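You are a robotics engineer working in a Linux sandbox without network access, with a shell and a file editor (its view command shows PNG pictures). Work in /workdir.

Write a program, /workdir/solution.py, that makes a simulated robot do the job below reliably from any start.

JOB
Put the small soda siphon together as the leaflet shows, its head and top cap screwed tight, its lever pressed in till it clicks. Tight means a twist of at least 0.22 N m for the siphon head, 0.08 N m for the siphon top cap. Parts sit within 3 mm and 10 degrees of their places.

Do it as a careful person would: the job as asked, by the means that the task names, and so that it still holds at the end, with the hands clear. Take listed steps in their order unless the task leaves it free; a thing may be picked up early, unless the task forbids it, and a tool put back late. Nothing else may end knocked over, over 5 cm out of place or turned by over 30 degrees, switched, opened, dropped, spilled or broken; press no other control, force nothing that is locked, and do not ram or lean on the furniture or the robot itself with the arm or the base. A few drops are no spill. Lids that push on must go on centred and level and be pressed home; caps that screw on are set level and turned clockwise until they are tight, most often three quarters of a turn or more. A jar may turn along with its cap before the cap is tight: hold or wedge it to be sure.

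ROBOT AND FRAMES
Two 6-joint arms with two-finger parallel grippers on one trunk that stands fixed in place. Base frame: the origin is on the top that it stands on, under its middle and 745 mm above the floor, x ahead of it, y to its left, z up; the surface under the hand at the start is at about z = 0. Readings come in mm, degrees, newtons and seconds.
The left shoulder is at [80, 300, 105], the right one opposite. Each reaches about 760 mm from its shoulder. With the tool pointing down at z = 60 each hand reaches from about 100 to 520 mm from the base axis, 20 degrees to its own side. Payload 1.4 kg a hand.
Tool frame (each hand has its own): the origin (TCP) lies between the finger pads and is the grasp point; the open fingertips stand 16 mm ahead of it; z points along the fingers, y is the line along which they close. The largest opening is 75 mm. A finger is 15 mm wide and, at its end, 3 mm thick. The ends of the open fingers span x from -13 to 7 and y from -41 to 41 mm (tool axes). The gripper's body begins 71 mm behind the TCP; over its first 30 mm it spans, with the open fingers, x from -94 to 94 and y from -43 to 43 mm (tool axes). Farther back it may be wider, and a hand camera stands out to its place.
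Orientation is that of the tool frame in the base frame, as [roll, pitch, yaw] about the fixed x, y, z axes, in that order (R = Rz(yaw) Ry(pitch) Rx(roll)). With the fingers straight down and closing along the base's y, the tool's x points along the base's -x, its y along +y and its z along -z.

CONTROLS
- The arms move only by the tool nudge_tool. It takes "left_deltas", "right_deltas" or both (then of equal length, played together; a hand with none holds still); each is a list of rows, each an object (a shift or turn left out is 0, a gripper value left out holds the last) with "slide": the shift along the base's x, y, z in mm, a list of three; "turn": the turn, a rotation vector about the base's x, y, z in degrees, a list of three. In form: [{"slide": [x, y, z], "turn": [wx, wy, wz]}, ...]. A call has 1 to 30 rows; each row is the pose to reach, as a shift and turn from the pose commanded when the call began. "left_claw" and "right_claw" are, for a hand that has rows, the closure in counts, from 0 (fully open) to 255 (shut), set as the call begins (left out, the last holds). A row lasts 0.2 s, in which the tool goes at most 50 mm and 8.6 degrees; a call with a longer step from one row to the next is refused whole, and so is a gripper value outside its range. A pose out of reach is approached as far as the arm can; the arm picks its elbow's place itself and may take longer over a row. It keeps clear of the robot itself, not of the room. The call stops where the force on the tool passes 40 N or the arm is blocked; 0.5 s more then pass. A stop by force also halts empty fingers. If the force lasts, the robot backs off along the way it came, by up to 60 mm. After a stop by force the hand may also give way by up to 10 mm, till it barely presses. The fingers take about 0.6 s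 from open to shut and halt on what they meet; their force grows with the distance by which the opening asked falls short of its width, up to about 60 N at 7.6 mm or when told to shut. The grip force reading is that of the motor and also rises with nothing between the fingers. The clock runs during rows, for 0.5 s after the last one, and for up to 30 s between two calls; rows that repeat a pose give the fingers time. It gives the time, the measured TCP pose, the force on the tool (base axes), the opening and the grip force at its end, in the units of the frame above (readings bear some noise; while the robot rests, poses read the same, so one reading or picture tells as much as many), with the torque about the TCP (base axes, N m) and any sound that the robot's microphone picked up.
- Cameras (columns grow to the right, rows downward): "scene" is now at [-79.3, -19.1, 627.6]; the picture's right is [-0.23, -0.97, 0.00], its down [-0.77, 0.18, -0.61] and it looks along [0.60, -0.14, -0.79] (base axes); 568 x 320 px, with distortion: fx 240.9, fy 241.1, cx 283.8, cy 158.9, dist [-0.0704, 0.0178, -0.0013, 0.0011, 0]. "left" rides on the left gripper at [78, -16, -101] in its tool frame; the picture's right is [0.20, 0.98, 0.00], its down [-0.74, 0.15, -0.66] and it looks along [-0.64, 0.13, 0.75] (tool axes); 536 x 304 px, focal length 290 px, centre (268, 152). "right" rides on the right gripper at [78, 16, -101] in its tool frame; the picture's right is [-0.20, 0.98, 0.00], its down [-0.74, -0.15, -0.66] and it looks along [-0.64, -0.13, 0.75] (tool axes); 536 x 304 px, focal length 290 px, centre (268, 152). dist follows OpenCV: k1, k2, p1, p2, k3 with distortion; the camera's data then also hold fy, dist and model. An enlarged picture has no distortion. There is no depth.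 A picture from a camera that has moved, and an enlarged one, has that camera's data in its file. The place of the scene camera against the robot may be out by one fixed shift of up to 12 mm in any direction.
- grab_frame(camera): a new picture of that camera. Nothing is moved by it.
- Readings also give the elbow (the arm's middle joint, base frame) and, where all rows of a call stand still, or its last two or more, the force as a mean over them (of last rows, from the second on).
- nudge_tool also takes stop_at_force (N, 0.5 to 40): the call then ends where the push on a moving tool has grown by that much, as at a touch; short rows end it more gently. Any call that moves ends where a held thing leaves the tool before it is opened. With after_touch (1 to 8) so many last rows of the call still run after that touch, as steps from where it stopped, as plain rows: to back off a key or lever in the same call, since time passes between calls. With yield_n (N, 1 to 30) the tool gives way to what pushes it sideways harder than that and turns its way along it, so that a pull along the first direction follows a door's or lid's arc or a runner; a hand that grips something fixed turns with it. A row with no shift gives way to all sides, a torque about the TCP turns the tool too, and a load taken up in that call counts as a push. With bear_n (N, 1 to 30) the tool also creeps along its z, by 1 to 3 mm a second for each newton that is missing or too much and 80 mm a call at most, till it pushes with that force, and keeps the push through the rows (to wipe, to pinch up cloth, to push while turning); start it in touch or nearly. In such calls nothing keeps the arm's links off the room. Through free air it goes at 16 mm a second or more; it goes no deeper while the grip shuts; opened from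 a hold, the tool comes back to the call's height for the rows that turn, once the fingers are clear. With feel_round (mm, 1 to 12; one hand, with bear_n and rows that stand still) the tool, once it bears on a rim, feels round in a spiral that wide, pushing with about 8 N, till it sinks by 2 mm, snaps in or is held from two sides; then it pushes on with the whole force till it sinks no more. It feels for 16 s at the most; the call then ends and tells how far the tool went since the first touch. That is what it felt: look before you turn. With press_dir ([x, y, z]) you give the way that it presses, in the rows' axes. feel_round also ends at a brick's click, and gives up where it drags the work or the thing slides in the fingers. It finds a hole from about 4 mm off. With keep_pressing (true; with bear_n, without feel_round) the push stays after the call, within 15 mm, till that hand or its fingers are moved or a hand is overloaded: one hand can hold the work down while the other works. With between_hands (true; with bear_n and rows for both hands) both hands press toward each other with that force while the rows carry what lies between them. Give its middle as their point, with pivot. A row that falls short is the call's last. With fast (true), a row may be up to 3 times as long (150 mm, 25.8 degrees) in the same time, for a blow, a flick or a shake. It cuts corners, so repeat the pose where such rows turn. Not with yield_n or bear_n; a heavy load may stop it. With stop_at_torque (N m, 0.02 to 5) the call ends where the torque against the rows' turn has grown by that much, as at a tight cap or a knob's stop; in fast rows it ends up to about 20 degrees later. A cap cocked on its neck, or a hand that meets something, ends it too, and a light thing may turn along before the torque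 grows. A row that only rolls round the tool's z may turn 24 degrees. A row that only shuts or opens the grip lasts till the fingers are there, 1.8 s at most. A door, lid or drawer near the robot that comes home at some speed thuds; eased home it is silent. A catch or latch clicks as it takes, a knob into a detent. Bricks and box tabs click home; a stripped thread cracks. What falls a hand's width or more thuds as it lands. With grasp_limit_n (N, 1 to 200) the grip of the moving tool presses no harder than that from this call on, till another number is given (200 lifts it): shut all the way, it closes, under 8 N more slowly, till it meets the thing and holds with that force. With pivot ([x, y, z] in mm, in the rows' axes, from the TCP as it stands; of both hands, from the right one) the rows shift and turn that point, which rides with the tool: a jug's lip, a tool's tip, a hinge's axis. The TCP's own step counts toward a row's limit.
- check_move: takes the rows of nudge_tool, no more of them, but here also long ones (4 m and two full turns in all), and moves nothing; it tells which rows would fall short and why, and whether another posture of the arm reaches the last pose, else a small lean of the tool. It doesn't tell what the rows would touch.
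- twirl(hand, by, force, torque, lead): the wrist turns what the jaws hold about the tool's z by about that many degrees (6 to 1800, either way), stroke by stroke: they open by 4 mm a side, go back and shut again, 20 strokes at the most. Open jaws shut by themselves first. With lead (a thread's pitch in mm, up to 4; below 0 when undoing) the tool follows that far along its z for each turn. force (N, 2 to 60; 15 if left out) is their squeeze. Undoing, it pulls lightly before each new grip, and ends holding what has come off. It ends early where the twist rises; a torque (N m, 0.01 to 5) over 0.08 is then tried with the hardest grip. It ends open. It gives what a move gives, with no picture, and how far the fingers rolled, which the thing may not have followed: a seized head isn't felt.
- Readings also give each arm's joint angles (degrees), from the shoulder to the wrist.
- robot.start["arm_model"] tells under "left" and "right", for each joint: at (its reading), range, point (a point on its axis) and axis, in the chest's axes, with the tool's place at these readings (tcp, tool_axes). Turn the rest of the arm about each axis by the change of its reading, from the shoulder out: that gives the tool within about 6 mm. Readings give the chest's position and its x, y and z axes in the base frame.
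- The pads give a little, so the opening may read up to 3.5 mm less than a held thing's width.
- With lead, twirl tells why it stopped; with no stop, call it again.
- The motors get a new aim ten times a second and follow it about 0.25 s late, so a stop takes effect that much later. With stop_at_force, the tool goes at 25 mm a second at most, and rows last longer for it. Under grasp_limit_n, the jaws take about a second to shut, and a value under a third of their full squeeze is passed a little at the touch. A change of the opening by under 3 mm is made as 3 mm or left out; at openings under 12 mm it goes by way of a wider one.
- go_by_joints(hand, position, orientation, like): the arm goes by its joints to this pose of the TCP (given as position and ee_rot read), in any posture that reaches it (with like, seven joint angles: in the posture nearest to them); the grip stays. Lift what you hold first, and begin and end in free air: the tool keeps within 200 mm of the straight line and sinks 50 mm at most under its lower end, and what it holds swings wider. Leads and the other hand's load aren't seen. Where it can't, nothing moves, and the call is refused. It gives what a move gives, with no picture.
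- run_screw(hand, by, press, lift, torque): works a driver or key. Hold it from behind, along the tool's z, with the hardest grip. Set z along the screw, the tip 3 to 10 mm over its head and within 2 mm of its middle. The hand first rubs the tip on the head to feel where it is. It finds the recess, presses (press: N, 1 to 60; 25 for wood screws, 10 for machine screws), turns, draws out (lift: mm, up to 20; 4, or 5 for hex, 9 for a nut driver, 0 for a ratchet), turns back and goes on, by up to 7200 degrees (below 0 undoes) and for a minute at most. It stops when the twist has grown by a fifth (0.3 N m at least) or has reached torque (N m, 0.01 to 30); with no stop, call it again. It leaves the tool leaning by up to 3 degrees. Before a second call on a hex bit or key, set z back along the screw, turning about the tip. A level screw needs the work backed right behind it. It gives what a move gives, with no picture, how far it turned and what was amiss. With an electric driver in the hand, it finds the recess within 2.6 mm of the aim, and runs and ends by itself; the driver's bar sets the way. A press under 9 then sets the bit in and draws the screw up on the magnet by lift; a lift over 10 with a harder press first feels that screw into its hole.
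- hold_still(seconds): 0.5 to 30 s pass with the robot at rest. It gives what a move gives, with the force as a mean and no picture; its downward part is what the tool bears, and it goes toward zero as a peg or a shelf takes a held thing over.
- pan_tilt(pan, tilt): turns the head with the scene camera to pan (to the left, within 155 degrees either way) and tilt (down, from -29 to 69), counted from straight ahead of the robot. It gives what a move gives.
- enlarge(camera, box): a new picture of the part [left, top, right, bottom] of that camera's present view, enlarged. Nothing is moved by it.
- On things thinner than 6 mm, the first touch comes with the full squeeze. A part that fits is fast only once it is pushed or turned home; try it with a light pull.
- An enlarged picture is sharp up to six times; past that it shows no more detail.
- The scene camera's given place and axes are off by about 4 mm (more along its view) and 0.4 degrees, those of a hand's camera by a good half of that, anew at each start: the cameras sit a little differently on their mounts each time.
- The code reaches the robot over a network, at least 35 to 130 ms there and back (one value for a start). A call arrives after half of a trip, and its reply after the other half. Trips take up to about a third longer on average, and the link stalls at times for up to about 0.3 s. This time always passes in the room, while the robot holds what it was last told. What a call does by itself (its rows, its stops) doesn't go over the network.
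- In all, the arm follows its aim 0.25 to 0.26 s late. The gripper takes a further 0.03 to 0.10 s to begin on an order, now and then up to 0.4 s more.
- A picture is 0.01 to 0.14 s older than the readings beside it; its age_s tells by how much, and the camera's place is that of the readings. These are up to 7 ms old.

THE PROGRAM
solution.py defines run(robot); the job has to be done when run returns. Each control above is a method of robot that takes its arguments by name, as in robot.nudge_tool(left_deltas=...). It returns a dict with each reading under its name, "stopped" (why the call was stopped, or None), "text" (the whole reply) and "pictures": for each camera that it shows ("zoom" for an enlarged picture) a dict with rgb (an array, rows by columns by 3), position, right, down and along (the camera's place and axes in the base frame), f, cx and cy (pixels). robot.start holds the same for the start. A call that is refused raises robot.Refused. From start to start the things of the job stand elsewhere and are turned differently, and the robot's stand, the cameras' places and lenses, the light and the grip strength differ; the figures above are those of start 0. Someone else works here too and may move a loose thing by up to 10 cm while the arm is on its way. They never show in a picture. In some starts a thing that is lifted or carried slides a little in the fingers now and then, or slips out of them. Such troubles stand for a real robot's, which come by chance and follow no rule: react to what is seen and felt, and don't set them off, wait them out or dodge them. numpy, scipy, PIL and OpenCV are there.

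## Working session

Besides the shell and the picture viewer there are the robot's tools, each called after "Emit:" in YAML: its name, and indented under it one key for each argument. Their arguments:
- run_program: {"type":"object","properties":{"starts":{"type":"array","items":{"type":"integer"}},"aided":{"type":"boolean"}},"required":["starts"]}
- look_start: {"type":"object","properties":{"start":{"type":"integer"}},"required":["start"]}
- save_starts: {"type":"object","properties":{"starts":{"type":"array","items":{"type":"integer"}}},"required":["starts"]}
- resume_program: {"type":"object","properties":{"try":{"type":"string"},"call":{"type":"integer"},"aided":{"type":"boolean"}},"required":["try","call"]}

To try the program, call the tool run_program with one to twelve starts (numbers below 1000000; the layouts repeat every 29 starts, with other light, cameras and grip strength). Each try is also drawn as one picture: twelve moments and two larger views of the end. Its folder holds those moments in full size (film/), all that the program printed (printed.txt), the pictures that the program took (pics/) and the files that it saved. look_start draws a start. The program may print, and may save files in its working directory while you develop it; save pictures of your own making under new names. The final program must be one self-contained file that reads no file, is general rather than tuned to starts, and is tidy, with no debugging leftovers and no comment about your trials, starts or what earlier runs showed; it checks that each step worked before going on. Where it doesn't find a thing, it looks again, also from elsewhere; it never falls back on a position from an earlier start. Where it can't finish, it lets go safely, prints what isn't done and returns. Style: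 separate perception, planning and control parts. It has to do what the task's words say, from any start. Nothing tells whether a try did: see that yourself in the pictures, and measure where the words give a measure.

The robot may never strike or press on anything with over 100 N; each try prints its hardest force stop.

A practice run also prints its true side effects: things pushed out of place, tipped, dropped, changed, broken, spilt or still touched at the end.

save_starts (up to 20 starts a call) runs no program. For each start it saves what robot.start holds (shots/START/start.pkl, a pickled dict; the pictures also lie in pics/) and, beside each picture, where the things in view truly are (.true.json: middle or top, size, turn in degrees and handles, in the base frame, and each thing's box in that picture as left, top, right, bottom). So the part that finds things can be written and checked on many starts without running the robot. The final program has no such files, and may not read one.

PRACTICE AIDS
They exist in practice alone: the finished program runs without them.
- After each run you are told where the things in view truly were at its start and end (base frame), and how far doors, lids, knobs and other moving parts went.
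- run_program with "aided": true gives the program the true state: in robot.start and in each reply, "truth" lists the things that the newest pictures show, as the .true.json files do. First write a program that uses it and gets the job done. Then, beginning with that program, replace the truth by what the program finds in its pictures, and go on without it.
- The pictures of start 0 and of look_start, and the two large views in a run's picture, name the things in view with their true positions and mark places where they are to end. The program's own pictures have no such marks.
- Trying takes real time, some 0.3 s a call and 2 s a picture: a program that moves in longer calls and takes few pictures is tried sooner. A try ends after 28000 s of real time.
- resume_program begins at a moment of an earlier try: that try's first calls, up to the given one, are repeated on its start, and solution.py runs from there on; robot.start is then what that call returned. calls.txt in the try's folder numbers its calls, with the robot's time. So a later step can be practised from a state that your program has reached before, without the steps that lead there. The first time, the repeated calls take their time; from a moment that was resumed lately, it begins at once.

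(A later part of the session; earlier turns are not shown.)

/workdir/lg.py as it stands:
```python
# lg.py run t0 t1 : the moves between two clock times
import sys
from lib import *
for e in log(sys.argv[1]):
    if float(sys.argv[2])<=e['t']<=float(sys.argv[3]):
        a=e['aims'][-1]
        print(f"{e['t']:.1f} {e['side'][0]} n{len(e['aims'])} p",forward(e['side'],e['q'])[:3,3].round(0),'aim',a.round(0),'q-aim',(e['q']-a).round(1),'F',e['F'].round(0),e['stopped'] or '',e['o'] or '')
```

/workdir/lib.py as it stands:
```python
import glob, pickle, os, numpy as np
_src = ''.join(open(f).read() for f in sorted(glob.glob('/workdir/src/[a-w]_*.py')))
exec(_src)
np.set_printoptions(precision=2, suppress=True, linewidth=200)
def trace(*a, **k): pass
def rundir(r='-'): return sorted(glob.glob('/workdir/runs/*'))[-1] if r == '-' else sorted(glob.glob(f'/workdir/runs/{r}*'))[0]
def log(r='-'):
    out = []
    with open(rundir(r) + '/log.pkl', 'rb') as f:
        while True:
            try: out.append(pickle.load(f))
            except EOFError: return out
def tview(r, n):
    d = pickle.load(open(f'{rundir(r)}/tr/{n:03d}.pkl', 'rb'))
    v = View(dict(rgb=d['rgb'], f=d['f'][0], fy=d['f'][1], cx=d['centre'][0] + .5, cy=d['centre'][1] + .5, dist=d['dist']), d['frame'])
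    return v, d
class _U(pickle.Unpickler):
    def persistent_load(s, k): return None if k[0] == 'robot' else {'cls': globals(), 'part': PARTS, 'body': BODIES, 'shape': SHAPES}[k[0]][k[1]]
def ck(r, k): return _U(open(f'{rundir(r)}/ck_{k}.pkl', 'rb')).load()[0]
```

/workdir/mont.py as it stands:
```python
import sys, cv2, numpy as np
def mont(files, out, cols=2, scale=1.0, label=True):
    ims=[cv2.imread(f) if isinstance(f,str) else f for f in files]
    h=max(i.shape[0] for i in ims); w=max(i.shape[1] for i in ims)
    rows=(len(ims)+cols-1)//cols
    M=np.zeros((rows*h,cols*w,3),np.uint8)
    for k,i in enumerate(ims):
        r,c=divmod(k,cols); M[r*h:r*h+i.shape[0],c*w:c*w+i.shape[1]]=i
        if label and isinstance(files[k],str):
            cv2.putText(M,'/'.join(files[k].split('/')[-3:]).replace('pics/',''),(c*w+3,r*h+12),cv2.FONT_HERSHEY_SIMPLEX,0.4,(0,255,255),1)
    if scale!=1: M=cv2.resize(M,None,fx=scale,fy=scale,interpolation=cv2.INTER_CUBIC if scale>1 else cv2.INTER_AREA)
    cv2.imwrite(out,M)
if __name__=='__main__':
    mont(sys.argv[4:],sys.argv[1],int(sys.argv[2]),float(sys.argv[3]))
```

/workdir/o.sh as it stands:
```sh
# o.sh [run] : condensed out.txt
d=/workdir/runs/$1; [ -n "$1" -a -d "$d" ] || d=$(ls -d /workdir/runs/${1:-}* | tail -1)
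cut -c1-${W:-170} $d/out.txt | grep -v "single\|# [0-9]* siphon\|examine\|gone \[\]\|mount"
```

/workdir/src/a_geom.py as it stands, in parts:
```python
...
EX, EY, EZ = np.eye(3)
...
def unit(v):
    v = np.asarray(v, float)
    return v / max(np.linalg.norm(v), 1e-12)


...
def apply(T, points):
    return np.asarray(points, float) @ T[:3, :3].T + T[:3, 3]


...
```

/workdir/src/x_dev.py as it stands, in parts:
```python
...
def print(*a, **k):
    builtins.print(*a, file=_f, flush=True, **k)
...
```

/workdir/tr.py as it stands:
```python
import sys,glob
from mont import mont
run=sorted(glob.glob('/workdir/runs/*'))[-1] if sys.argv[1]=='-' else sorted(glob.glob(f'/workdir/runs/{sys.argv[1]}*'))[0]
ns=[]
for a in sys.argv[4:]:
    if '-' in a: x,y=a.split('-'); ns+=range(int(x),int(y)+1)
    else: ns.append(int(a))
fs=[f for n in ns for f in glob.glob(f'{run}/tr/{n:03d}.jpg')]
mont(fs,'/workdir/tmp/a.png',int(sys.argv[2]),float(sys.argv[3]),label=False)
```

Emit:
run_program:
  starts: [1,3,5,7,9,12,13,14,15,16]

```text
start 1: the program ran to its end; ended at 1091 s after 745 calls; force stops 0; side effects: none; picture: runs/053_start1/film.png
truly, at the start (base frame, mm): small siphon bottle middle [364.0, 47.0, 93.0], turned 119.0 degrees; neck seal middle [264.0, 236.0, 6.0], turned 165.0 degrees; dip tube middle [538.0, 289.0, 100.0], turned -151.0 degrees; valve plunger middle [452.0, 220.0, 19.0], turned 121.0 degrees; valve spring middle [410.0, 189.0, 8.0], turned 52.0 degrees; siphon head middle [404.0, 478.0, 13.0], turned 156.0 degrees; siphon lever middle [178.0, -65.0, 7.0], turned 13.0 degrees; siphon top cap middle [109.0, 50.0, 14.0], turned -165.0 degrees; tube stand middle [538.0, 289.0, 25.0], turned -151.0 degrees; bicarbonate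 box middle [202.0, -442.0, 85.0], turned -145.0 degrees; siphon leaflet middle [784.0, 206.0, 133.0], turned -140.0 degrees
truly, at the end (base frame, mm): small siphon bottle middle [319.0, 1.0, 93.0], turned 115.0 degrees; dip tube middle [318.0, 1.0, 113.0], turned 148.0 degrees; siphon head middle [304.0, -11.0, 202.0], turned 39.0 degrees; siphon lever middle [340.0, 17.0, 225.0], turned 37.0 degrees; siphon top cap middle [319.0, 1.0, 238.0], turned -72.0 degrees
The siphon is put together.

start 3: the program ran to its end; ended at 978 s after 688 calls; force stops 0; side effects: none; picture: runs/053_start3/film.png
truly, at the start (base frame, mm): small siphon bottle middle [108.0, -132.0, 93.0], turned 127.0 degrees; neck seal middle [374.0, 27.0, 6.0], turned 121.0 degrees; dip tube middle [330.0, 127.0, 100.0], turned -85.0 degrees; valve plunger middle [141.0, -236.0, 19.0], turned -140.0 degrees; siphon head middle [199.0, 248.0, 13.0], turned -7.0 degrees; siphon lever middle [487.0, -218.0, 7.0], turned 26.0 degrees; siphon top cap middle [252.0, -361.0, 14.0], turned -132.0 degrees; siphon leaflet middle [557.0, 363.0, 133.0], turned -95.0 degrees; tube stand middle [330.0, 127.0, 25.0], turned -85.0 degrees; bicarbonate box middle [605.0, -520.0, 85.0], turned -100.0 degrees
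truly, at the end (base frame, mm): small siphon bottle middle [241.0, -16.0, 93.0], turned 127.0 degrees; valve spring middle [240.0, -16.0, 231.0], turned -171.0 degrees; siphon head middle [225.0, -27.0, 202.0], turned 35.0 degrees; siphon lever middle [262.0, 0.0, 225.0], turned 37.0 degrees; siphon top cap middle [241.0, -16.0, 238.0], turned 3.0 degrees
The siphon is put together.

start 5: the program ran to its end; ended at 1514 s after 1053 calls; force stops 0; side effects: none; picture: runs/053_start5/film.png
truly, at the start (base frame, mm): small siphon bottle middle [169.0, 5.0, 93.0], turned -61.0 degrees; neck seal middle [322.0, 168.0, 6.0], turned 125.0 degrees; dip tube middle [414.0, 214.0, 100.0], turned -134.0 degrees; siphon head middle [530.0, 236.0, 13.0], turned 139.0 degrees; siphon lever middle [258.0, 31.0, 7.0], turned 170.0 degrees; siphon top cap middle [156.0, -136.0, 14.0], turned -74.0 degrees; tube stand middle [414.0, 214.0, 25.0], turned -134.0 degrees; bicarbonate box middle [166.0, -477.0, 85.0], turned -145.0 degrees; siphon leaflet middle [740.0, 160.0, 133.0], turned -130.0 degrees
truly, at the end (base frame, mm): small siphon bottle middle [374.0, -71.0, 93.0], turned 63.0 degrees; siphon head middle [389.0, -58.0, 202.0], turned -140.0 degrees; siphon lever middle [353.0, -87.0, 225.0], turned -141.0 degrees; siphon top cap middle [374.0, -71.0, 238.0], turned -41.0 degrees
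Trouble: the bottle has left the hand
Trouble: the tube does not go in
Trouble: the tube cannot be seen over the siphon
The siphon is put together.

start 7: the program ran to its end; ended at 513 s after 374 calls; force stops 0; side effects: none; picture: runs/053_start7/film.png
truly, at the start (base frame, mm): small siphon bottle middle [246.0, 1.0, 93.0], turned -82.0 degrees; neck seal middle [450.0, 348.0, 6.0], turned 110.0 degrees; dip tube middle [382.0, 203.0, 100.0], turned -102.0 degrees; valve plunger middle [185.0, 119.0, 19.0], turned 19.0 degrees; valve spring middle [224.0, -98.0, 8.0], turned -52.0 degrees; siphon head middle [240.0, 308.0, 13.0], turned 0.0 degrees; siphon lever middle [33.0, -181.0, 7.0], turned -145.0 degrees; siphon top cap middle [282.0, 130.0, 14.0], turned 159.0 degrees; tube stand middle [382.0, 203.0, 25.0], turned -102.0 degrees; siphon leaflet middle [655.0, 146.0, 133.0], turned -136.0 degrees; bicarbonate box middle [95.0, -477.0, 85.0], turned -145.0 degrees
truly, at the end (base frame, mm): small siphon bottle middle [243.0, 0.0, 93.0], turned -83.0 degrees; valve plunger middle [243.0, 0.0, 224.0], turned 68.0 degrees; valve spring middle [224.0, -98.0, 8.0], turned -52.0 degrees; siphon head middle [227.0, -11.0, 202.0], turned 33.0 degrees; siphon lever middle [33.0, -181.0, 7.0], turned -145.0 degrees; siphon top cap middle [282.0, 130.0, 14.0], turned 159.0 degrees
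Trouble: there is no way to grip the lever
Trouble: there is no way to grip the lever
Trouble: there is no way to grip the lever
Trouble: there is no way to grip the lever
Trouble: there is no way to grip the lever
Trouble: there is no way to grip the lever
Not done: put the lever in place; put the spring in place; put the cap in place; screw the cap tight; take the

start 9: the program ran to its end; ended at 1001 s after 695 calls; force stops 0; side effects: none; picture: runs/053_start9/film.png
truly, at the start (base frame, mm): small siphon bottle middle [394.0, -171.0, 93.0], turned 25.0 degrees; neck seal middle [308.0, 256.0, 6.0], turned -13.0 degrees; dip tube middle [400.0, 276.0, 100.0], turned -121.0 degrees; valve plunger middle [209.0, 181.0, 19.0], turned 4.0 degrees; siphon head middle [357.0, 441.0, 13.0], turned -47.0 degrees; siphon lever middle [299.0, -68.0, 7.0], turned 11.0 degrees; siphon top cap middle [402.0, 71.0, 14.0], turned 75.0 degrees; tube stand middle [400.0, 276.0, 25.0], turned -121.0 degrees; siphon leaflet middle [611.0, 387.0, 133.0], turned -85.0 degrees; bicarbonate box middle [655.0, -470.0, 85.0], turned -100.0 degrees
truly, at the end (base frame, mm): small siphon bottle middle [277.0, 39.0, 93.0], turned 27.0 degrees; valve plunger middle [277.0, 39.0, 224.0], turned -11.0 degrees; siphon head middle [257.0, 40.0, 202.0], turned -1.0 degrees; siphon lever middle [303.0, 39.0, 225.0], turned -2.0 degrees; siphon top cap middle [277.0, 39.0, 238.0], turned 77.0 degrees
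The siphon is put together.

start 12: the program ran to its end; ended at 498 s after 394 calls; force stops 0; side effects: none; picture: runs/053_start12/film.png
truly, at the start (base frame, mm): small siphon bottle middle [280.0, 384.0, 93.0], turned 123.0 degrees; neck seal middle [376.0, 67.0, 6.0], turned 14.0 degrees; dip tube middle [537.0, 310.0, 100.0], turned -121.0 degrees; valve plunger middle [282.0, 219.0, 19.0], turned 159.0 degrees; siphon head middle [607.0, 422.0, 13.0], turned -70.0 degrees; siphon lever middle [273.0, 68.0, 7.0], turned -103.0 degrees; siphon top cap middle [234.0, -116.0, 14.0], turned 80.0 degrees; bicarbonate box middle [166.0, -407.0, 85.0], turned -145.0 degrees
truly, at the end (base frame, mm): small siphon bottle middle [341.0, -39.0, 93.0], turned 74.0 degrees; neck seal middle [341.0, -39.0, 185.0], turned -10.0 degrees; dip tube middle [341.0, -39.0, 113.0], turned -176.0 degrees; valve plunger middle [282.0, 219.0, 19.0], turned 159.0 degrees; valve spring middle [328.0, 199.0, 8.0], turned -173.0 degrees; siphon head middle [397.0, 106.0, 13.0], turned -176.0 degrees; siphon lever middle [273.0, 68.0, 7.0], turned -103.0 degrees; siphon top cap middle [234.0, -116.0, 14.0], turned 80.0 degrees
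  STOPPED 43 stopped in row 5 (left hand): the held thing left the tool; the commanded pose is now the measure
Trouble: the left hand was stopped: stopped in row 5 (left hand): the held thing left the tool; the commanded 
Trouble: the right hand is held back
Trouble: the right hand is held back
Trouble: the head cannot be seen over the siphon
Trouble: the head cannot be fitted as it is held
Trouble: the head cannot be fitted as it is held
Trouble: the head cannot be seen over the siphon
Trouble: the head cannot be seen over the siphon
Trouble: the head cannot be seen over the siphon
Not done: put the head in place; screw the head tight; put the plunger in place; put the lever in place; put t

start 13: the program ran to its end; ended at 1048 s after 760 calls; force stops 0; side effects: none; picture: runs/053_start13/film.png
truly, at the start (base frame, mm): small siphon bottle middle [365.0, -246.0, 93.0], turned -51.0 degrees; neck seal middle [491.0, 67.0, 6.0], turned 74.0 degrees; dip tube middle [364.0, 227.0, 100.0], turned -57.0 degrees; valve plunger middle [404.0, 90.0, 19.0], turned -30.0 degrees; valve spring middle [226.0, 236.0, 8.0], turned -55.0 degrees; siphon head middle [275.0, 354.0, 13.0], turned 107.0 degrees; siphon lever middle [501.0, -61.0, 7.0], turned 110.0 degrees; siphon top cap middle [238.0, 44.0, 14.0], turned 61.0 degrees; tube stand middle [364.0, 227.0, 25.0], turned -57.0 degrees; siphon leaflet middle [576.0, 434.0, 133.0], turned -95.0 degrees; bicarbonate box middle [655.0, -470.0, 85.0], turned -100.0 degrees
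truly, at the end (base frame, mm): small siphon bottle middle [348.0, -36.0, 93.0], turned 41.0 degrees; dip tube middle [348.0, -36.0, 113.0], turned 17.0 degrees; siphon head middle [362.0, -50.0, 202.0], turned 136.0 degrees; siphon lever middle [329.0, -18.0, 225.0], turned 136.0 degrees; siphon top cap middle [348.0, -36.0, 238.0], turned 37.0 degrees
The siphon is put together.

start 14: the program ran to its end; ended at 1433 s after 979 calls; force stops 0; side effects: none; picture: runs/053_start14/film.png
truly, at the start (base frame, mm): small siphon bottle middle [417.0, 292.0, 93.0], turned -160.0 degrees; neck seal middle [333.0, 125.0, 6.0], turned -100.0 degrees; dip tube middle [493.0, 188.0, 100.0], turned -133.0 degrees; valve plunger middle [181.0, 175.0, 19.0], turned 179.0 degrees; valve spring middle [86.0, 134.0, 8.0], turned 27.0 degrees; siphon head middle [214.0, 116.0, 13.0], turned -120.0 degrees; siphon lever middle [238.0, -293.0, 7.0], turned -36.0 degrees; siphon top cap middle [267.0, 14.0, 14.0], turned 83.0 degrees; tube stand middle [492.0, 188.0, 25.0], turned -133.0 degrees; bicarbonate box middle [131.0, -513.0, 85.0], turned -145.0 degrees; siphon leaflet middle [717.0, 110.0, 133.0], turned -134.0 degrees
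truly, at the end (base frame, mm): small siphon bottle middle [370.0, -50.0, 93.0], turned 105.0 degrees; dip tube middle [370.0, -50.0, 113.0], turned 136.0 degrees; siphon head middle [356.0, -63.0, 202.0], turned 44.0 degrees; siphon lever middle [389.0, -31.0, 225.0], turned 45.0 degrees; siphon top cap middle [370.0, -50.0, 238.0], turned 60.0 degrees
The siphon is put together.

start 15: the program ran to its end; ended at 1246 s after 851 calls; force stops 0; side effects: none; picture: runs/053_start15/film.png
truly, at the start (base frame, mm): small siphon bottle middle [478.0, -17.0, 93.0], turned -20.0 degrees; neck seal middle [219.0, 100.0, 6.0], turned -179.0 degrees; dip tube middle [407.0, 160.0, 100.0], turned -113.0 degrees; valve plunger middle [174.0, -135.0, 19.0], turned 61.0 degrees; siphon head middle [132.0, 83.0, 15.0], turned 166.0 degrees; siphon lever middle [349.0, -91.0, 7.0], turned 28.0 degrees; siphon top cap middle [517.0, -291.0, 14.0], turned -64.0 degrees; tube stand middle [407.0, 160.0, 25.0], turned -113.0 degrees; siphon leaflet middle [599.0, 345.0, 133.0], turned -90.0 degrees; bicarbonate box middle [655.0, -570.0, 85.0], turned -100.0 degrees
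truly, at the end (base frame, mm): small siphon bottle middle [312.0, 12.0, 93.0], turned 75.0 degrees; valve plunger middle [312.0, 12.0, 224.0], turned -149.0 degrees; siphon head middle [306.0, -6.0, 202.0], turned 72.0 degrees; siphon lever middle [319.0, 38.0, 225.0], turned 74.0 degrees; siphon top cap middle [312.0, 12.0, 238.0], turned 37.0 degrees
Trouble: the head cannot be seen over the siphon
The siphon is put together.

start 16: the program ran to its end; ended at 1531 s after 1048 calls; force stops 0; side effects: none; picture: runs/053_start16/film.png
truly, at the start (base frame, mm): small siphon bottle middle [323.0, 197.0, 93.0], turned -128.0 degrees; neck seal middle [272.0, 43.0, 6.0], turned 24.0 degrees; dip tube middle [498.0, 232.0, 100.0], turned -124.0 degrees; valve plunger middle [134.0, -66.0, 19.0], turned -100.0 degrees; valve spring middle [205.0, -34.0, 8.0], turned -68.0 degrees; siphon head middle [387.0, 112.0, 13.0], turned -23.0 degrees; siphon lever middle [330.0, -3.0, 7.0], turned -93.0 degrees; siphon top cap middle [175.0, 212.0, 14.0], turned -61.0 degrees; tube stand middle [498.0, 231.0, 25.0], turned -124.0 degrees; bicarbonate box middle [202.0, -442.0, 85.0], turned -145.0 degrees; siphon leaflet middle [757.0, 158.0, 133.0], turned -138.0 degrees
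truly, at the end (base frame, mm): small siphon bottle middle [402.0, -86.0, 93.0], turned 49.0 degrees; dip tube middle [402.0, -87.0, 113.0], turned -3.0 degrees; siphon head middle [418.0, -75.0, 202.0], turned -145.0 degrees; siphon lever middle [380.0, -101.0, 225.0], turned -146.0 degrees; siphon top cap middle [402.0, -86.0, 238.0], turned -144.0 degrees; bicarbonate box middle [202.0, -442.0, 85.0], turned -145.0 degrees
Trouble: the tube does not go in
The siphon is put together.
```

```bash
cd /workdir && W=150 sh o.sh 053_start12 | sed -n '/STEP 1/,/STEP 2/p'; sed -n '/STEP 4/,$p' runs/053_start12/out.txt | grep -v "gone \[\]" | cut -c1-120 | head -60
```

```text
===== STEP 1 stand the bottle between the arms: call 31 clock 37.9 real 30 cpu 7
site [340. -40.   0.] [276.09 381.9    0.  ]
approach bottle left 6 merit 36 lean 60 [ -4.32 -48.33 152.54  27.18 -41.95 -29.38]
  # 20 sight bottle 0.79 n117 [276.74 385.18  -1.08] axis [1.15 0.23]
  # 21 sight bottle 0.72 n161 [280.14 384.44   1.29] axis [-0.36  0.63]
at grasp t52.8 left p [276.14 380.5  107.44] lag [-0.34 -0.68  0.76] E [ 1.34  1.93 -1.67 -0.11] F [-1.1 -1.2 -1.3] M [-0.01 -0.03  0.06] w 74.9 0.1 N
lifted t56.3 left p [275.1  380.36 124.86] lag [-1.35  0.31 -2.64] E [-1.02 -1.44  5.17  0.07] F [ 0.1  0.5 -5.2] M [-0.02 -0.04 -0.01] w 65.3 45.6 No
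  # 22 inspect bottle 0.67 n147 [277.35 385.71  16.29] axis [ 0.   -0.74]
   in hand change [-0.04 -0.72  0.07] [1.16 0.08 0.25]
  STOPPED 43 stopped in row 5 (left hand): the held thing left the tool; the commanded pose is now the measured one
Trouble: the left hand was stopped: stopped in row 5 (left hand): the held thing left the tool; the commanded pose is now the measured one
site [340. -40.   0.] [275.39 383.5    0.  ]
approach bottle right 6 merit 35 lean 76 [70.01 57.53 54.41 -5.31 -6.27 -0.17]
  # 24 sight bottle 0.75 n101 [273.2  386.21   3.55] axis [ 0.31 -0.14]
  # 25 sight bottle 0.76 n154 [273.02 386.37  -0.04] axis [-0.12 -0.44]
Trouble: the right hand is held back
  gone ['bottle']
site [340. -40.   0.] [273.66 382.54   0.  ]
approach bottle right 6 merit 28 lean 76 [70.1  56.98 54.79 -5.29 -5.94  0.24]
  # 27 sight bottle 0.73 n118 [276.61 384.85   1.76] axis [-0.25 -0.88]
  # 28 sight bottle 0.75 n157 [278.01 384.31  -0.9 ] axis [-0.49 -1.06]
Trouble: the right hand is held back
  gone ['bottle']
site [340. -40.   0.] [274.25 382.22   0.  ]
approach bottle left 6 merit 28 lean 60 [ -4.45 -48.7  152.74  27.6  -42.01 -29.33]
  # 30 sight bottle 0.80 n120 [275.43 382.68  -0.1 ] axis [1.   0.56]
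  # 31 sight bottle 0.74 n160 [275.69 383.82   0.2 ] axis [0.51 0.58]
at grasp t128.8 left p [273.94 380.54 107.41] lag [ 1.11 -0.42  1.15] E [ 0.23  0.44 -0.42 -0.03] F [0.6 3.1 0.5] M [-0.02  0.03 -0.06] w 74.9 0.2 Non
lifted t132.6 left p [272.56 380.71 124.21] lag [-1.22  0.23 -3.32] E [-2.02 -1.63  6.13  0.09] F [-0.1  0.4 -5.1] M [-0.01  0.    0.01] w 64.4 46.4 N
  # 32 inspect bottle 0.66 n136 [274.33 382.1   16.82] axis [1.   1.11]
   in hand change [ 0.02  1.18 -0.04] [ 0.1  -0.11 -0.2 ]
  # 33 inspect bottle 0.69 n140 [345.85 -36.46  61.05] axis [-2.8  -0.14]
   in hand change [-0.1  -2.79  0.17] [4.46 0.15 0.61]
put down t144.6 left p [336.93 -40.16 112.1 ] lag [0.17 0.06 3.74] E [ 1.2  -0.33  2.96 -0.09] F [-0.6 -1.8 -2.8] M [0.02 0.01 0.  ] w 63.7 42.5 None 
  # 34 sight bottle 0.77 n126 [336.5  -41.37   0.43] axis [0.62 0.33]
===== STEP 2 put the seal in place: call 102 clock 150.4 real 145 cpu 37
===== STEP 4 put the head in place: call 217 clock 286.4 real 230 cpu 49
  # 70 sight head 0.72 n336 [639.41 417.9   25.14] axis [-49.93 -24.35]
approach head left 4 merit 32 lean -64 [ 10.68  37.04  87.05  14.9   -2.2  -15.01]
  # 71 sight head 0.73 n402 [639.58 417.59  25.88] axis [-49.97 -24.28]
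  # 72 sight head 0.70 n517 [638.95 417.59  25.25] axis [-50.08 -24.18]
at grasp t306.1 left p [590.29 395.37  18.41] lag [ 3.77 -1.19  1.5 ] E [-0.61  0.39  0.3  -0.03] F [-7.3 -1.6 -0.7] M [
lifted t310.1 left p [589.24 395.96  38.79] lag [-0.59 -0.64 -4.52] E [-0.66 -0.16  1.95 -0.01] F [ 2.2 -0.1 -2. ] M [ 0
  # 73 inspect head 0.63 n343 [638.22 417.92  45.36] axis [-50.49 -23.69]
   in hand change [1.   0.36 0.27] [-0.28  0.   -0.22]
  # 74 inspect head 0.70 n352 [341.79 -40.04 218.1 ] axis [-0.09  1.33]
   in hand change [ 1.83  0.06 -1.68] [ 0.2  -0.05  0.17]
  # 75 sight bottle 0.35 n308 [334.81 -42.38  -3.72] axis [ 1.9  -0.16]
  # 76 sight bottle 0.74 n254 [340.13 -40.66  -0.21] axis [0.26 0.59]
  hover 0 [  0.31  -1.18 207.76]
  # 77 siphon left 0.56 n170 [336.69 -39.2   -2.1 ] axis [ 1.15 -0.75]
  # 78 single 0.76 n244 [341.39 -37.24 209.49] axis [ 0.07 -0.08]
  # 79 siphon right 0.63 n366 [342.88 -40.33  -0.21] axis [-0.53  0.53]
  # 80 single 0.58 n150 [346.15 -39.05 209.57] axis [ 0.71 -1.31]
   compare [2.93 1.85 0.67] [-0.2  -0.04  0.08] [0.13 0.08]
  # 81 siphon right 0.63 n372 [343.25 -40.47  -0.21] axis [-0.56  0.43]
  # 82 single 0.58 n151 [346.15 -38.94 209.44] axis [ 0.8  -1.16]
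   compare [2.68 1.68 0.52] [-0.51  0.31  0.38] [0.18 0.09]
  # 83 siphon left 0.54 n172 [338.1  -38.88  -2.46] axis [ 1.03 -0.77]
  # 84 single 0.76 n241 [341.29 -37.17 209.81] axis [ 0.1  -0.19]
  # 85 siphon right 0.68 n349 [341.23 -40.22  -0.33] axis [0.05 0.44]
  # 86 single 0.61 n155 [346.05 -39.02 209.63] axis [ 0.61 -1.58]
   compare [1.67 1.78 1.25] [-0.03  0.13 -0.  ] [0.13 0.16]
  # 87 siphon right 0.67 n346 [341.09 -40.17  -0.45] axis [0.08 0.49]
  # 88 single 0.62 n155 [346.   -39.18 209.69] axis [ 0.6  -1.56]
   compare [1.67 1.83 1.12] [0.11 0.3  0.59] [0.11 0.17]
Trouble: the head cannot be seen over the siphon
  # 89 inspect head 0.69 n350 [341.72 -39.38 211.64] axis [-0.  -0.2]
   in hand change [ 0.09 -0.03 -0.02] [-0.03 -0.02  0.01]
  # 90 inspect head 0.64 n347 [399.95  88.87  52.33] axis [-52.29  19.23]
   in hand change [-0.12 -0.01 -0.07] [ 0.06  0.01 -0.03]
put down t351.9 left p [353.2  107.13  19.51] lag [ 2.18 -1.69  3.69] E [ 1.22 -0.66 -1.16 -0.01] F [-0.1 -0.5  1.6] M [
  # 91 sight head 0.73 n384 [403.69  88.44  26.85] axis [-52.31  18.77]
Trouble: the head cannot be fitted as it is held
  # 92 sight head 0.69 n378 [403.73  87.97  26.39] axis [-52.25  19.01]
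approach head left 20 merit 41 lean -64 [-36.78   1.33 134.78   5.52 -11.21 -12.5 ]
  # 93 sight head 0.69 n407 [404.54  89.81  27.18] axis [-52.36  18.53]
  # 94 sight head 0.69 n526 [403.78  88.59  26.6 ] axis [-52.25  18.86]
at grasp t370.9 left p [353.3  106.15  20.23] lag [ 1.72 -2.67  1.19] E [ 0.43  0.25 -0.01 -0.12] F [ 2.3 -2.1 -0.7] M [
lifted t374.8 left p [353.16 107.13  41.53] lag [-0.92 -0.15 -3.61] E [-0.91  0.27  2.62 -0.02] F [ 0.   0.2 -2.3] M [-0
  # 95 inspect head 0.60 n343 [403.1   88.88  47.56] axis [-52.32  19.09]
   in hand change [-0.7   0.13  0.26] [ 0.13 -0.07 -0.4 ]
  # 96 inspect head 0.61 n346 [384.56  73.45  55.13] axis [-9.56 54.79]
   in hand change [ 0.85  0.06 -0.32] [ 0.03 -0.01 -0.01]
put down t385.4 left p [372.89 127.15  21.79] lag [ 1.08 -1.13  3.  ] E [ 0.27 -0.42 -0.16 -0.09] F [-0.9  2.7 -0.2] M [
  # 97 sight head 0.66 n385 [381.37  76.47  27.05] axis [-9.84 54.58]
Trouble: the head cannot be fitted as it is held
  # 98 sight head 0.71 n410 [381.63  76.42  26.65] axis [-10.    54.64]
approach head left 8 merit 38 lean -64 [-18.66  10.77 121.37  26.29  33.59  54.8 ]
  # 99 sight head 0.67 n407 [381.24  76.41  26.68] axis [-9.9  54.59]
  # 100 sight head 0.65 n524 [381.24  76.21  27.05] axis [-9.82 54.62]
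at grasp t403.6 left p [371.71 129.28  20.43] lag [1.19 1.06 1.92] E [ 0.46 -0.89 -1.87  0.07] F [1.6 0.1 1.5] M [-0.03 
lifted t407.1 left p [371.63 129.53  41.91] lag [-0.28  0.08 -3.31] E [ 0.01  0.43  2.17 -0.01] F [-0.1  0.2 -2.1] M [ 0
  # 101 inspect head 0.63 n345 [380.73  76.73  47.81] axis [-9.57 54.9 ]
   in hand change [0.32 0.37 0.38] [ 0.27 -0.11 -0.42]
  # 102 inspect head 0.68 n351 [342.96 -39.01 217.03] axis [0.26 0.68]
```

View /workdir/runs/053_start12/film.png

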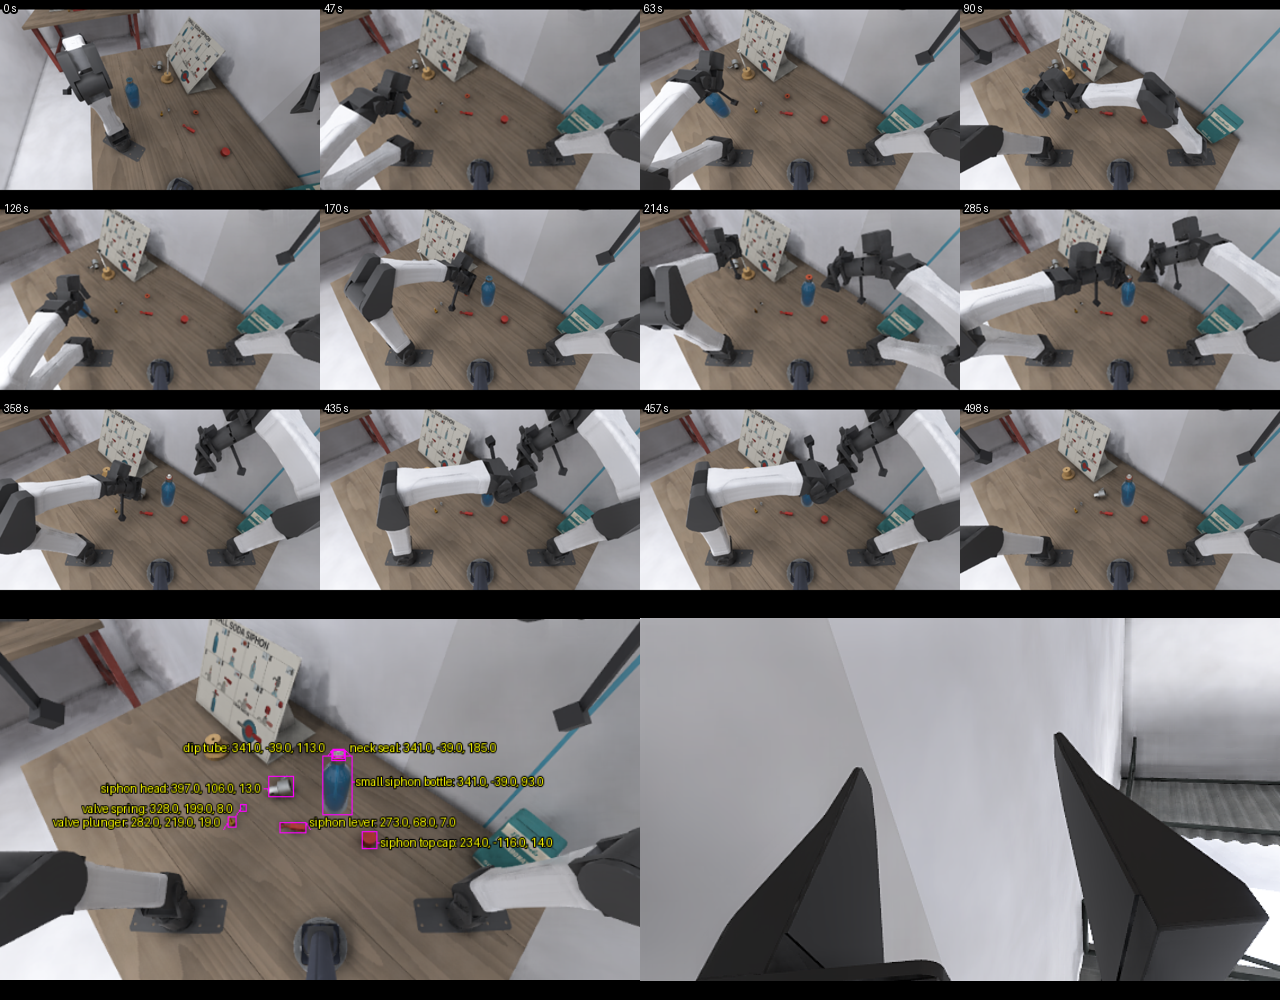

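```bash
cd /workdir && python3 tr.py 053_start12 2 0.8 75-80; cat > t1.py <<'E'
from lib import *
for n in (77, 78, 79, 80):
    v, d = tview('053_start12', n); T = d['poses'][0]
    print(n, v.eye, unit(T[:3, 3] + (EZ * 190 if n % 2 else 0) - v.eye), apply(T, (0, 0, 201 if n % 2 else 0)), v.f)
E
python3 t1.py
```

```text
77 [274.42 -31.61 377.63] [ 0.31 -0.04 -0.95] [340.73 -41.83 198.84] [1147.4 1147.4]
78 [274.55 -28.7  379.78] [ 0.36 -0.05 -0.93] [341.39 -37.24 209.49] [1147.4 1147.4]
79 [ 262.63 -259.18  297.17] [ 0.31  0.85 -0.42] [341.02 -38.47 200.77] [1227. 1227.]
80 [ 262.47 -259.63  297.39] [ 0.33  0.88 -0.35] [346.15 -39.05 209.57] [1227. 1227.]
```

View /workdir/tmp/a.png

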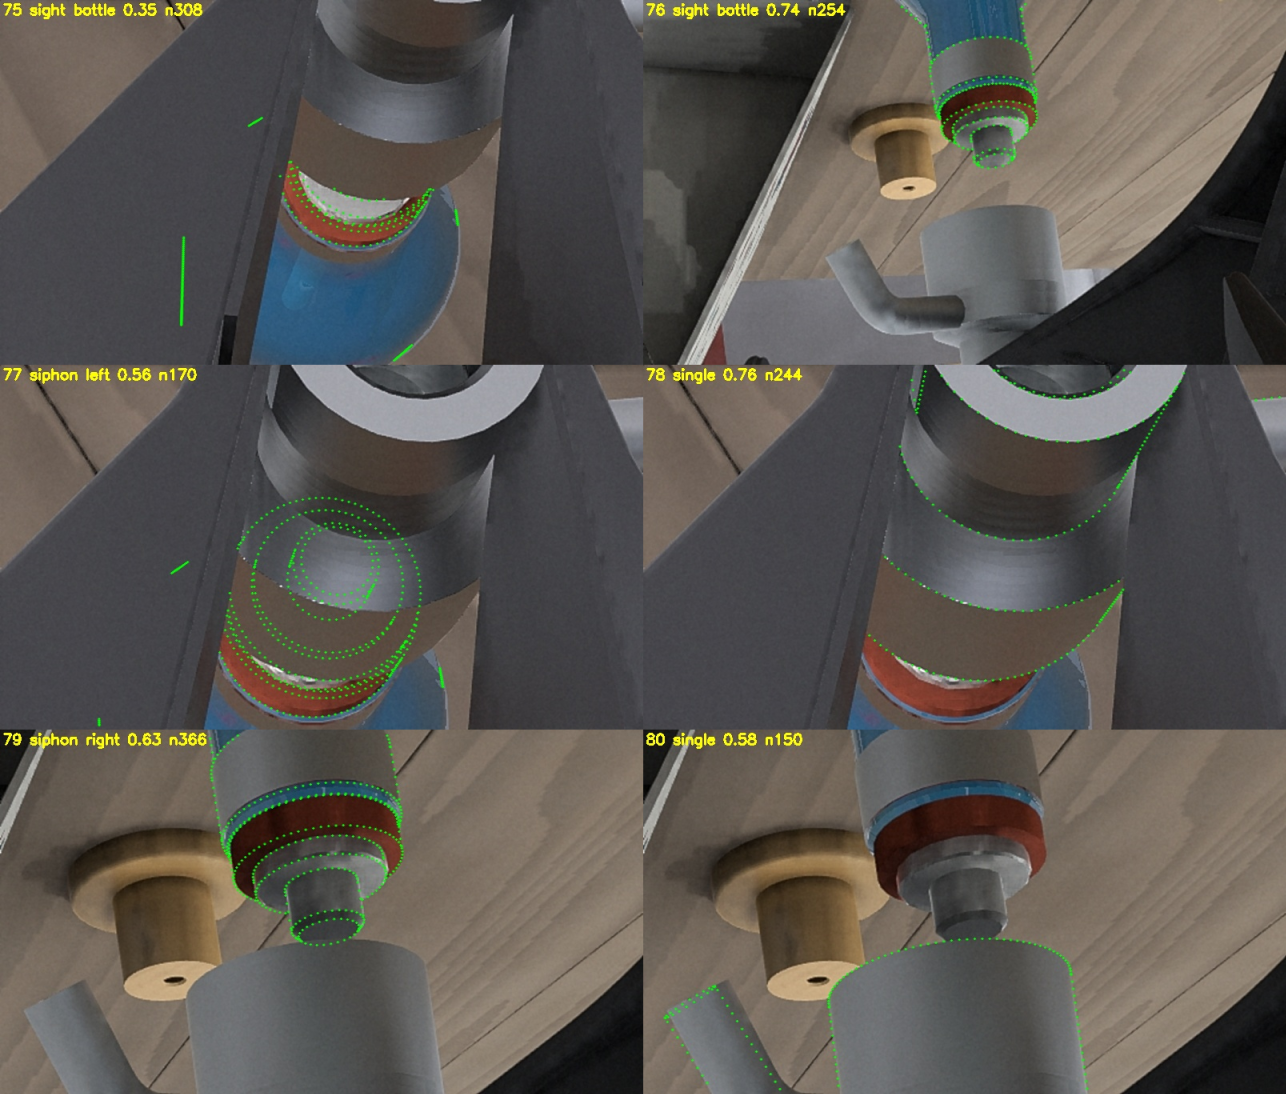

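```bash
cd /workdir && python3 lg.py 053_start12 56 64 | cut -c1-190; echo; python3 lg.py 053_start12 78 92 | cut -c1-190 | head -30
```

```text
56.3 l n6 p [277. 382. 127.] aim [-10. -35. 140.  41. -57. -52.] q-aim [0.  0.4 1.5 1.5 2.3 0.1] F [ 0.  0. -5.]  
59.2 l n6 p [281. 387. 175.] aim [ -9. -34. 128.  51. -56. -52.] q-aim [-0.2 -0.3  3.3 -2.  -0.6  0.2] F [-1. -1.  1.] stopped in row 5 (left hand): the held thing left the tool; the command
60.6 l n4 p [282. 388. 175.] aim [ -9. -35. 131.  47. -59. -52.] q-aim [ 0.2  0.7  0.7  2.   2.1 -0.2] F [-3.  1. -4.]  
61.7 l n1 p [286. 391. 187.] aim [ -9. -35. 131.  47. -59. -52.] q-aim [ 0.1  0.4 -0.1  0.5  0.4 -0.2] F [-0. -1. -1.]  {'left_claw': 0, 'grasp_limit_n': 200}
62.7 r n2 p [ 273. -212.  501.] aim [ 22. -14.  40.  80.   1.   0.] q-aim [ 2.6  0.4 -0.5  0.   1.8  0.4] F [ 3. -4. -3.]  

79.9 r n4 p [275. 341. 132.] aim [70. 46. 70. -9. -6.  0.] q-aim [-0.2  0.3 -1.2  0.4 -0.8 -0.2] F [-2. -9. -1.]  
82.3 r n8 p [285. 378. 108.] aim [70. 58. 53. -5. -6.  0.] q-aim [-0.2  1.  -2.6  1.3 -1.  -0.3] F [-1. -4. -0.]  
83.0 r n1 p [283. 376.  98.] aim [71. 57. 55. -6. -5.  1.] q-aim [-0.3  1.6 -2.8  1.5 -1.2 -0.2] F [1. 5. 1.]  
83.8 r n1 p [283. 376. 100.] aim [71. 56. 56. -6. -5.  0.] q-aim [-0.3  2.1 -3.   1.2 -1.3 -0.1] F [ 4.  7. -1.]  
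84.6 r n1 p [283. 376. 102.] aim [71. 56. 56. -6. -5.  0.] q-aim [-0.4  2.1 -3.1  1.1 -1.5 -0. ] F [ 3.  6. -0.]  
85.5 r n2 p [284. 380. 111.] aim [70. 58. 53. -5. -6.  0.] q-aim [ 0.   0.6 -2.2  0.4 -0.5 -0. ] F [-3. -6. -0.]  
87.7 r n8 p [267. 327. 142.] aim [ 69.  40.  76. -11.  -7.   0.] q-aim [ 0.4  1.5 -2.2  1.4 -0.3  0.1] F [ 3. 10. -1.]  
88.4 l n1 p [288. 300. 499.] aim [ -0. -14.  40.  80.  -1.  -0.] q-aim [ 0.1  0.  -0.1  0.   0.2 -0.1] F [0. 2. 4.]  
89.6 r n3 p [269. 331. 147.] aim [70. 42. 74. -9. -8.  0.] q-aim [ 0.1  0.5 -1.6  0.2 -0.5  0. ] F [-2. -3. -0.]  
```

```bash
cd /workdir && W=140 sh o.sh 053_start5 | sed -n '/STEP 1/,/STEP 2/p' | head -24;  W=140 sh o.sh 053_start5 | sed -n '/STEP 3/,/STEP 4/p' | head -70
```

```text
===== STEP 1 stand the bottle between the arms: call 49 clock 46.8 real 41 cpu 7
site [380. -60.   0.] [166.99   4.12   0.  ]
  # 19 sight bottle 0.73 n130 [165.53   2.87  -2.18] axis [ 0.05 -0.5 ]
approach bottle left 6 merit 44 lean 60 [-56.93 -27.5  146.69   5.41  29.05  18.76]
  # 20 sight bottle 0.62 n129 [169.78   3.32   1.66] axis [-0.83 -0.2 ]
  # 21 sight bottle 0.63 n161 [166.84   3.27   1.07] axis [ 0.29 -0.09]
at grasp t61.5 left p [167.27  10.26 107.67] lag [ 0.24 -0.25 -1.26] E [-0.    1.33  0.64  0.01] F [ 0.3 -1.6  1.1] M [ 0.05  0.05 -0.01] w 
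lifted t66.0 left p [167.71   5.91 136.13] lag [-0.17 -5.05  9.15] E [0.46 0.45 2.36 0.  ] F [-1.6 -0.1  0.5] M [0.04 0.03 0.02] w 58.3 50.0
Trouble: the bottle has left the hand
site [380. -60.   0.] [162.62  14.03  -0.  ]
  # 23 sight bottle 0.73 n125 [162.86  10.73  -3.55] axis [ 0.48 -0.23]
approach bottle right 6 merit 42 lean 60 [ 50.97  -7.62 128.39  25.84 -54.81 -55.77]
  # 24 sight bottle 0.74 n126 [167.18  12.53   0.15] axis [-1.    1.18]
  # 25 sight bottle 0.69 n159 [165.03  14.56  -0.03] axis [ 0.02 -0.34]
at grasp t92.0 right p [167.57  10.25 107.43] lag [1.13 0.68 1.36] E [-0.11  0.02 -0.23  0.07] F [-4.3 -3.1 -0.7] M [-0.06 -0.12 -0.07] w 75
lifted t95.7 right p [167.38   9.48 124.27] lag [ 0.9  -0.09 -2.51] E [-0.08 -0.7   4.7  -0.01] F [ 1.3  1.3 -4.2] M [ 0.   -0.04  0.04] w 6
  # 26 inspect bottle 0.71 n136 [164.72  14.99  15.68] axis [ 0.41 -1.2 ]
   in hand change [ 0.2  -1.47 -0.36] [1.35 0.01 0.01]
  # 27 inspect bottle 0.71 n136 [380.35 -61.19  19.38] axis [-0.4  -0.06]
   in hand change [ 0.09  0.02 -0.15] [-0.68 -0.24  0.32]
put down t107.8 right p [378.72 -63.25 107.93] lag [1.37 0.33 4.64] E [0.03 0.81 3.35 0.02] F [-2.7 -1.  -2.4] M [-0.13  0.06 -0.09] w 65.7 
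  # 28 sight bottle 0.75 n136 [380.17 -58.91   0.84] axis [-0.1  -0.42]
===== STEP 2 put the seal in place: call 98 clock 114.0 real 108 cpu 18
===== STEP 10 screw the cap tight: call 900 clock 1256.2 real 859 cpu 107
===== STEP 3 put the tube in place: call 145 clock 166.1 real 148 cpu 24
approach tube right 38 merit 46 lean 70 [59.06 31.47 77.07  0.62 12.55  1.11]
  # 46 sight tube 0.68 n87 [410.49 213.57  11.6 ] axis [-0.  0.]
  # 47 sight tube 0.70 n118 [412.66 210.96  11.5 ] axis [-0.02  0.01]
at grasp t178.2 right p [408.2  203.74 181.53] lag [-2.12  0.08  1.53] E [ 1.08  0.77 -0.44  0.15] F [-7.5 -9.3 -1.9] M [-0.02  0.06 -0.13] 
lifted t183.6 right p [407.71 203.42 240.66] lag [-0.3  -0.43 -0.99] E [0.22 0.32 0.06 0.  ] F [-2.5 -3.7 -2.6] M [ 0.05 -0.03 -0.01] w 20.3
  # 48 inspect tube 0.85 n102 [413.12 213.93  71.33] axis [ 0.52 -0.15]
   in hand change [-0.17 -0.14  0.52] [-2.01 -0.24  3.28]
  # 49 inspect tube 0.82 n102 [382.33 -57.44 204.47] axis [-0.06  0.52]
   in hand change [ 0.03  0.22 -0.12] [-0.56 -0.14  0.87]
  # 50 sight bottle 0.75 n136 [382.38 -60.34   1.51] axis [-0.78  0.46]
  hover 0 [ -1.72   0.32 196.12]
   compare [-1.28 -0.98 -1.78] [ 0.18 -0.67  0.03] [0.72 0.82]
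  foot [ -3.    -0.66 194.34] bias [-3.23 -1.5  -1.78]
  hover 0 [ -0.89  -0.53 191.8 ]
   compare [ 0.32 -0.13  0.05] [ 0.06 -0.06  0.  ] [0.74 0.82]
  foot [ -0.57  -0.66 191.85] bias [-3.08 -1.8  -1.73]
  hover 1 [ -0.17  -0.28 192.42]
descend 185 foot [ -0.87  -0.39 185.88] t203.5 right p [371.63 -66.4  356.81] lag [-0.35  0.52 -0.92] E [0.37 0.3  0.33 0.01] F [1.7 1.7 1.6
descend 35 foot [ 0.86  1.44 38.18] t208.4 right p [371.38 -66.35 208.89] lag [-0.67  0.18  4.36] E [ 2.19  1.47 -1.07  0.01] F [2.4 2.7 2.8
  hover 6 [ -0.47   0.7  193.1 ]
descend 185 foot [  2.3    2.63 189.15] t233.6 right p [371.8  -65.82 359.74] lag [-0.57  1.14  4.81] E [ 0.69  0.09 -0.49  0.1 ] F [1.  0.2
  hover 1 [ -0.38   0.18 193.4 ]
descend 185 foot [  2.37   2.01 189.26] t240.9 right p [371.77 -66.34 359.84] lag [-0.62  1.45  4.63] E [ 0.57  0.   -0.52  0.13] F [2.4 2.4
  hover 0 [ -0.23  -0.04 193.58]
   compare [-0.15 -3.52 -2.04] [-1.24 -0.06  0.  ] [0.16 0.74]
   compare [  1.62 -10.22  -2.77] [-0.92  2.14 -0.01] [0.44 0.78]
  foot [  1.4  -10.26 190.82] bias [ 4.75 -9.33 -4.63]
  hover 0 [  0.03  -0.7  193.46]
   compare [-6.49  6.07  2.75] [-0.3  -0.    0.01] [0.72 0.58]
  foot [ -6.46   5.37 196.21] bias [-1.74 -2.39 -1.89]
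  hover 0 [ -0.78  -0.2  192.76]
   compare [-1.17  1.86 -0.69] [-0.02 -0.14 -0.  ] [0.68 0.7 ]
  foot [ -1.95   1.66 192.07] bias [-3.31 -0.47 -2.58]
  hover 2 [  0.1    0.52 193.06]
descend 185 foot [  1.11  -0.65 184.75] t262.7 right p [373.19 -67.97 355.96] lag [-0.47  1.7  -2.18] E [ 0.06 -0.46  0.33  0.14] F [1.5 0.9
descend 35 foot [ 2.34  1.55 38.  ] t267.7 right p [372.35 -67.88 208.95] lag [-1.25  1.3   3.95] E [ 2.05  0.7  -0.98  0.13] F [-0.6 -0.1  
  hover 3 [  0.5   -0.04 194.54]
descend 185 foot [  2.68   0.62 188.35] t285.9 right p [372.73 -68.45 359.31] lag [ 0.25 -0.17  6.16] E [ 0.8   0.46 -0.49  0.02] F [2.2 3.1
  hover 5 [  0.31   0.53 194.06]
descend 185 foot [  1.69   1.83 188.47] t302.7 right p [371.85 -67.75 359.42] lag [-0.48  1.32  4.33] E [ 0.64  0.19 -0.32  0.07] F [2.9 1.5
  hover 0 [ -0.62   0.32 193.55]
   compare [ 3.21 -6.37 -2.36] [-1.69  0.45  0.02] [0.19 0.6 ]
   compare [-1.64 -1.8  -1.79] [-0.14  0.05  0.  ] [0.15 0.18]
   compare [-1.74 -5.9  -2.13] [-1.81  0.37  0.03] [0.62 0.17]
  hover 0 [ -1.01   0.24 192.85]
descend 185 foot [  0.45   1.85 188.49] t314.4 right p [370.62 -67.75 359.44] lag [-1.07  1.51  4.45] E [ 0.88  0.24 -0.36  0.07] F [1.2 0.6
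  hover 5 [ -0.89   0.57 192.59]
descend 185 foot [  1.33   2.27 188.16] t331.2 right p [370.75 -67.84 359.02] lag [-1.12  1.4   4.57] E [ 0.8   0.05 -0.47  0.09] F [-0.7 -1
  hover 2 [ -0.82   0.46 192.47]
descend 185 foot [  0.24  -0.21 187.58] t340.9 right p [371.07 -68.38 358.66] lag [-1.33  1.45  3.36] E [ 1.26  0.46 -0.13  0.13] F [0.5 0.1
  hover 0 [  0.28  -0.32 192.93]
   compare [-5.71 -8.46 -0.07] [-2.79  0.05 -0.01] [0.11 0.76]
  hover 0 [ -0.3   -0.74 194.28]
descend 185 foot [  0.48  -0.02 185.73] t352.2 right p [371.92 -67.95 356.85] lag [-1.02  2.35  0.94] E [ 0.76 -0.1   0.11  0.21] F [3.6 2.7
descend 35 foot [ 1.12  1.27 38.36] t357.2 right p [371.62 -67.82 209.36] lag [-0.81  1.81  4.9 ] E [ 2.48  1.09 -0.87  0.16] F [-0.9 -0.3  
  hover 4 [ -0.17  -1.1  193.33]
descend 185 foot [ -0.35  -1.52 183.42] t377.4 right p [372.09 -68.43 354.67] lag [-0.39  1.74 -1.96] E [-0.09  0.26  0.46 -0.01] F [1.1 0.3
descend 35 foot [ 4.45  1.86 42.75] t382.4 right p [373.01 -68.68 213.5 ] lag [0.38 1.48 9.15] E [ 2.39  1.75 -1.39 -0.  ] F [-0.8 -0.2  1.6
  hover 0 [  0.25  -1.12 192.97]
descend 185 foot [  0.43  -1.27 185.15] t392.3 right p [372.82 -68.91 356.36] lag [ 0.63  0.74 -1.33] E [-0.22  0.1   0.42 -0.04] F [0.9 0.5
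descend 35 foot [ 5.18  2.89 43.43] t397.3 right p [373.07 -68.21 214.09] lag [-0.14  2.55  9.72] E [ 2.27  1.38 -1.53  0.06] F [1.4 0.6 4.5
  hover 0 [  0.22  -0.49 193.36]
  hover 1 [  1.09  -0.46 192.75]
descend 185 foot [  1.27  -0.46 185.24] t416.0 right p [373.55 -67.99 356.45] lag [-0.35  1.25 -1.34] E [-0.04  0.17  0.32 -0.02] F [1.3 0.5
descend 35 foot [ 7.51  5.11 46.02] t421.0 right p [374.53 -66.8  216.54] lag [ 0.68  2.05 12.05] E [ 2.25  1.67 -1.77 -0.03] F [0.  0.5 2.3
  hover 0 [  1.16  -0.46 192.83]
descend 185 foot [  0.05  -1.2  184.86] t431.7 right p [372.41 -68.8  356.07] lag [-1.55  0.53 -0.72] E [ 0.58  0.58  0.13 -0.04] F [2.9 0.7
descend 35 foot [ 9.85  6.84 49.64] t436.7 right p [375.24 -66.36 219.9 ] lag [ 1.09  2.83 15.41] E [ 2.34  1.63 -2.14 -0.02] F [0.2 0.5 2.4
  hover 0 [  0.41  -0.3  192.64]
```

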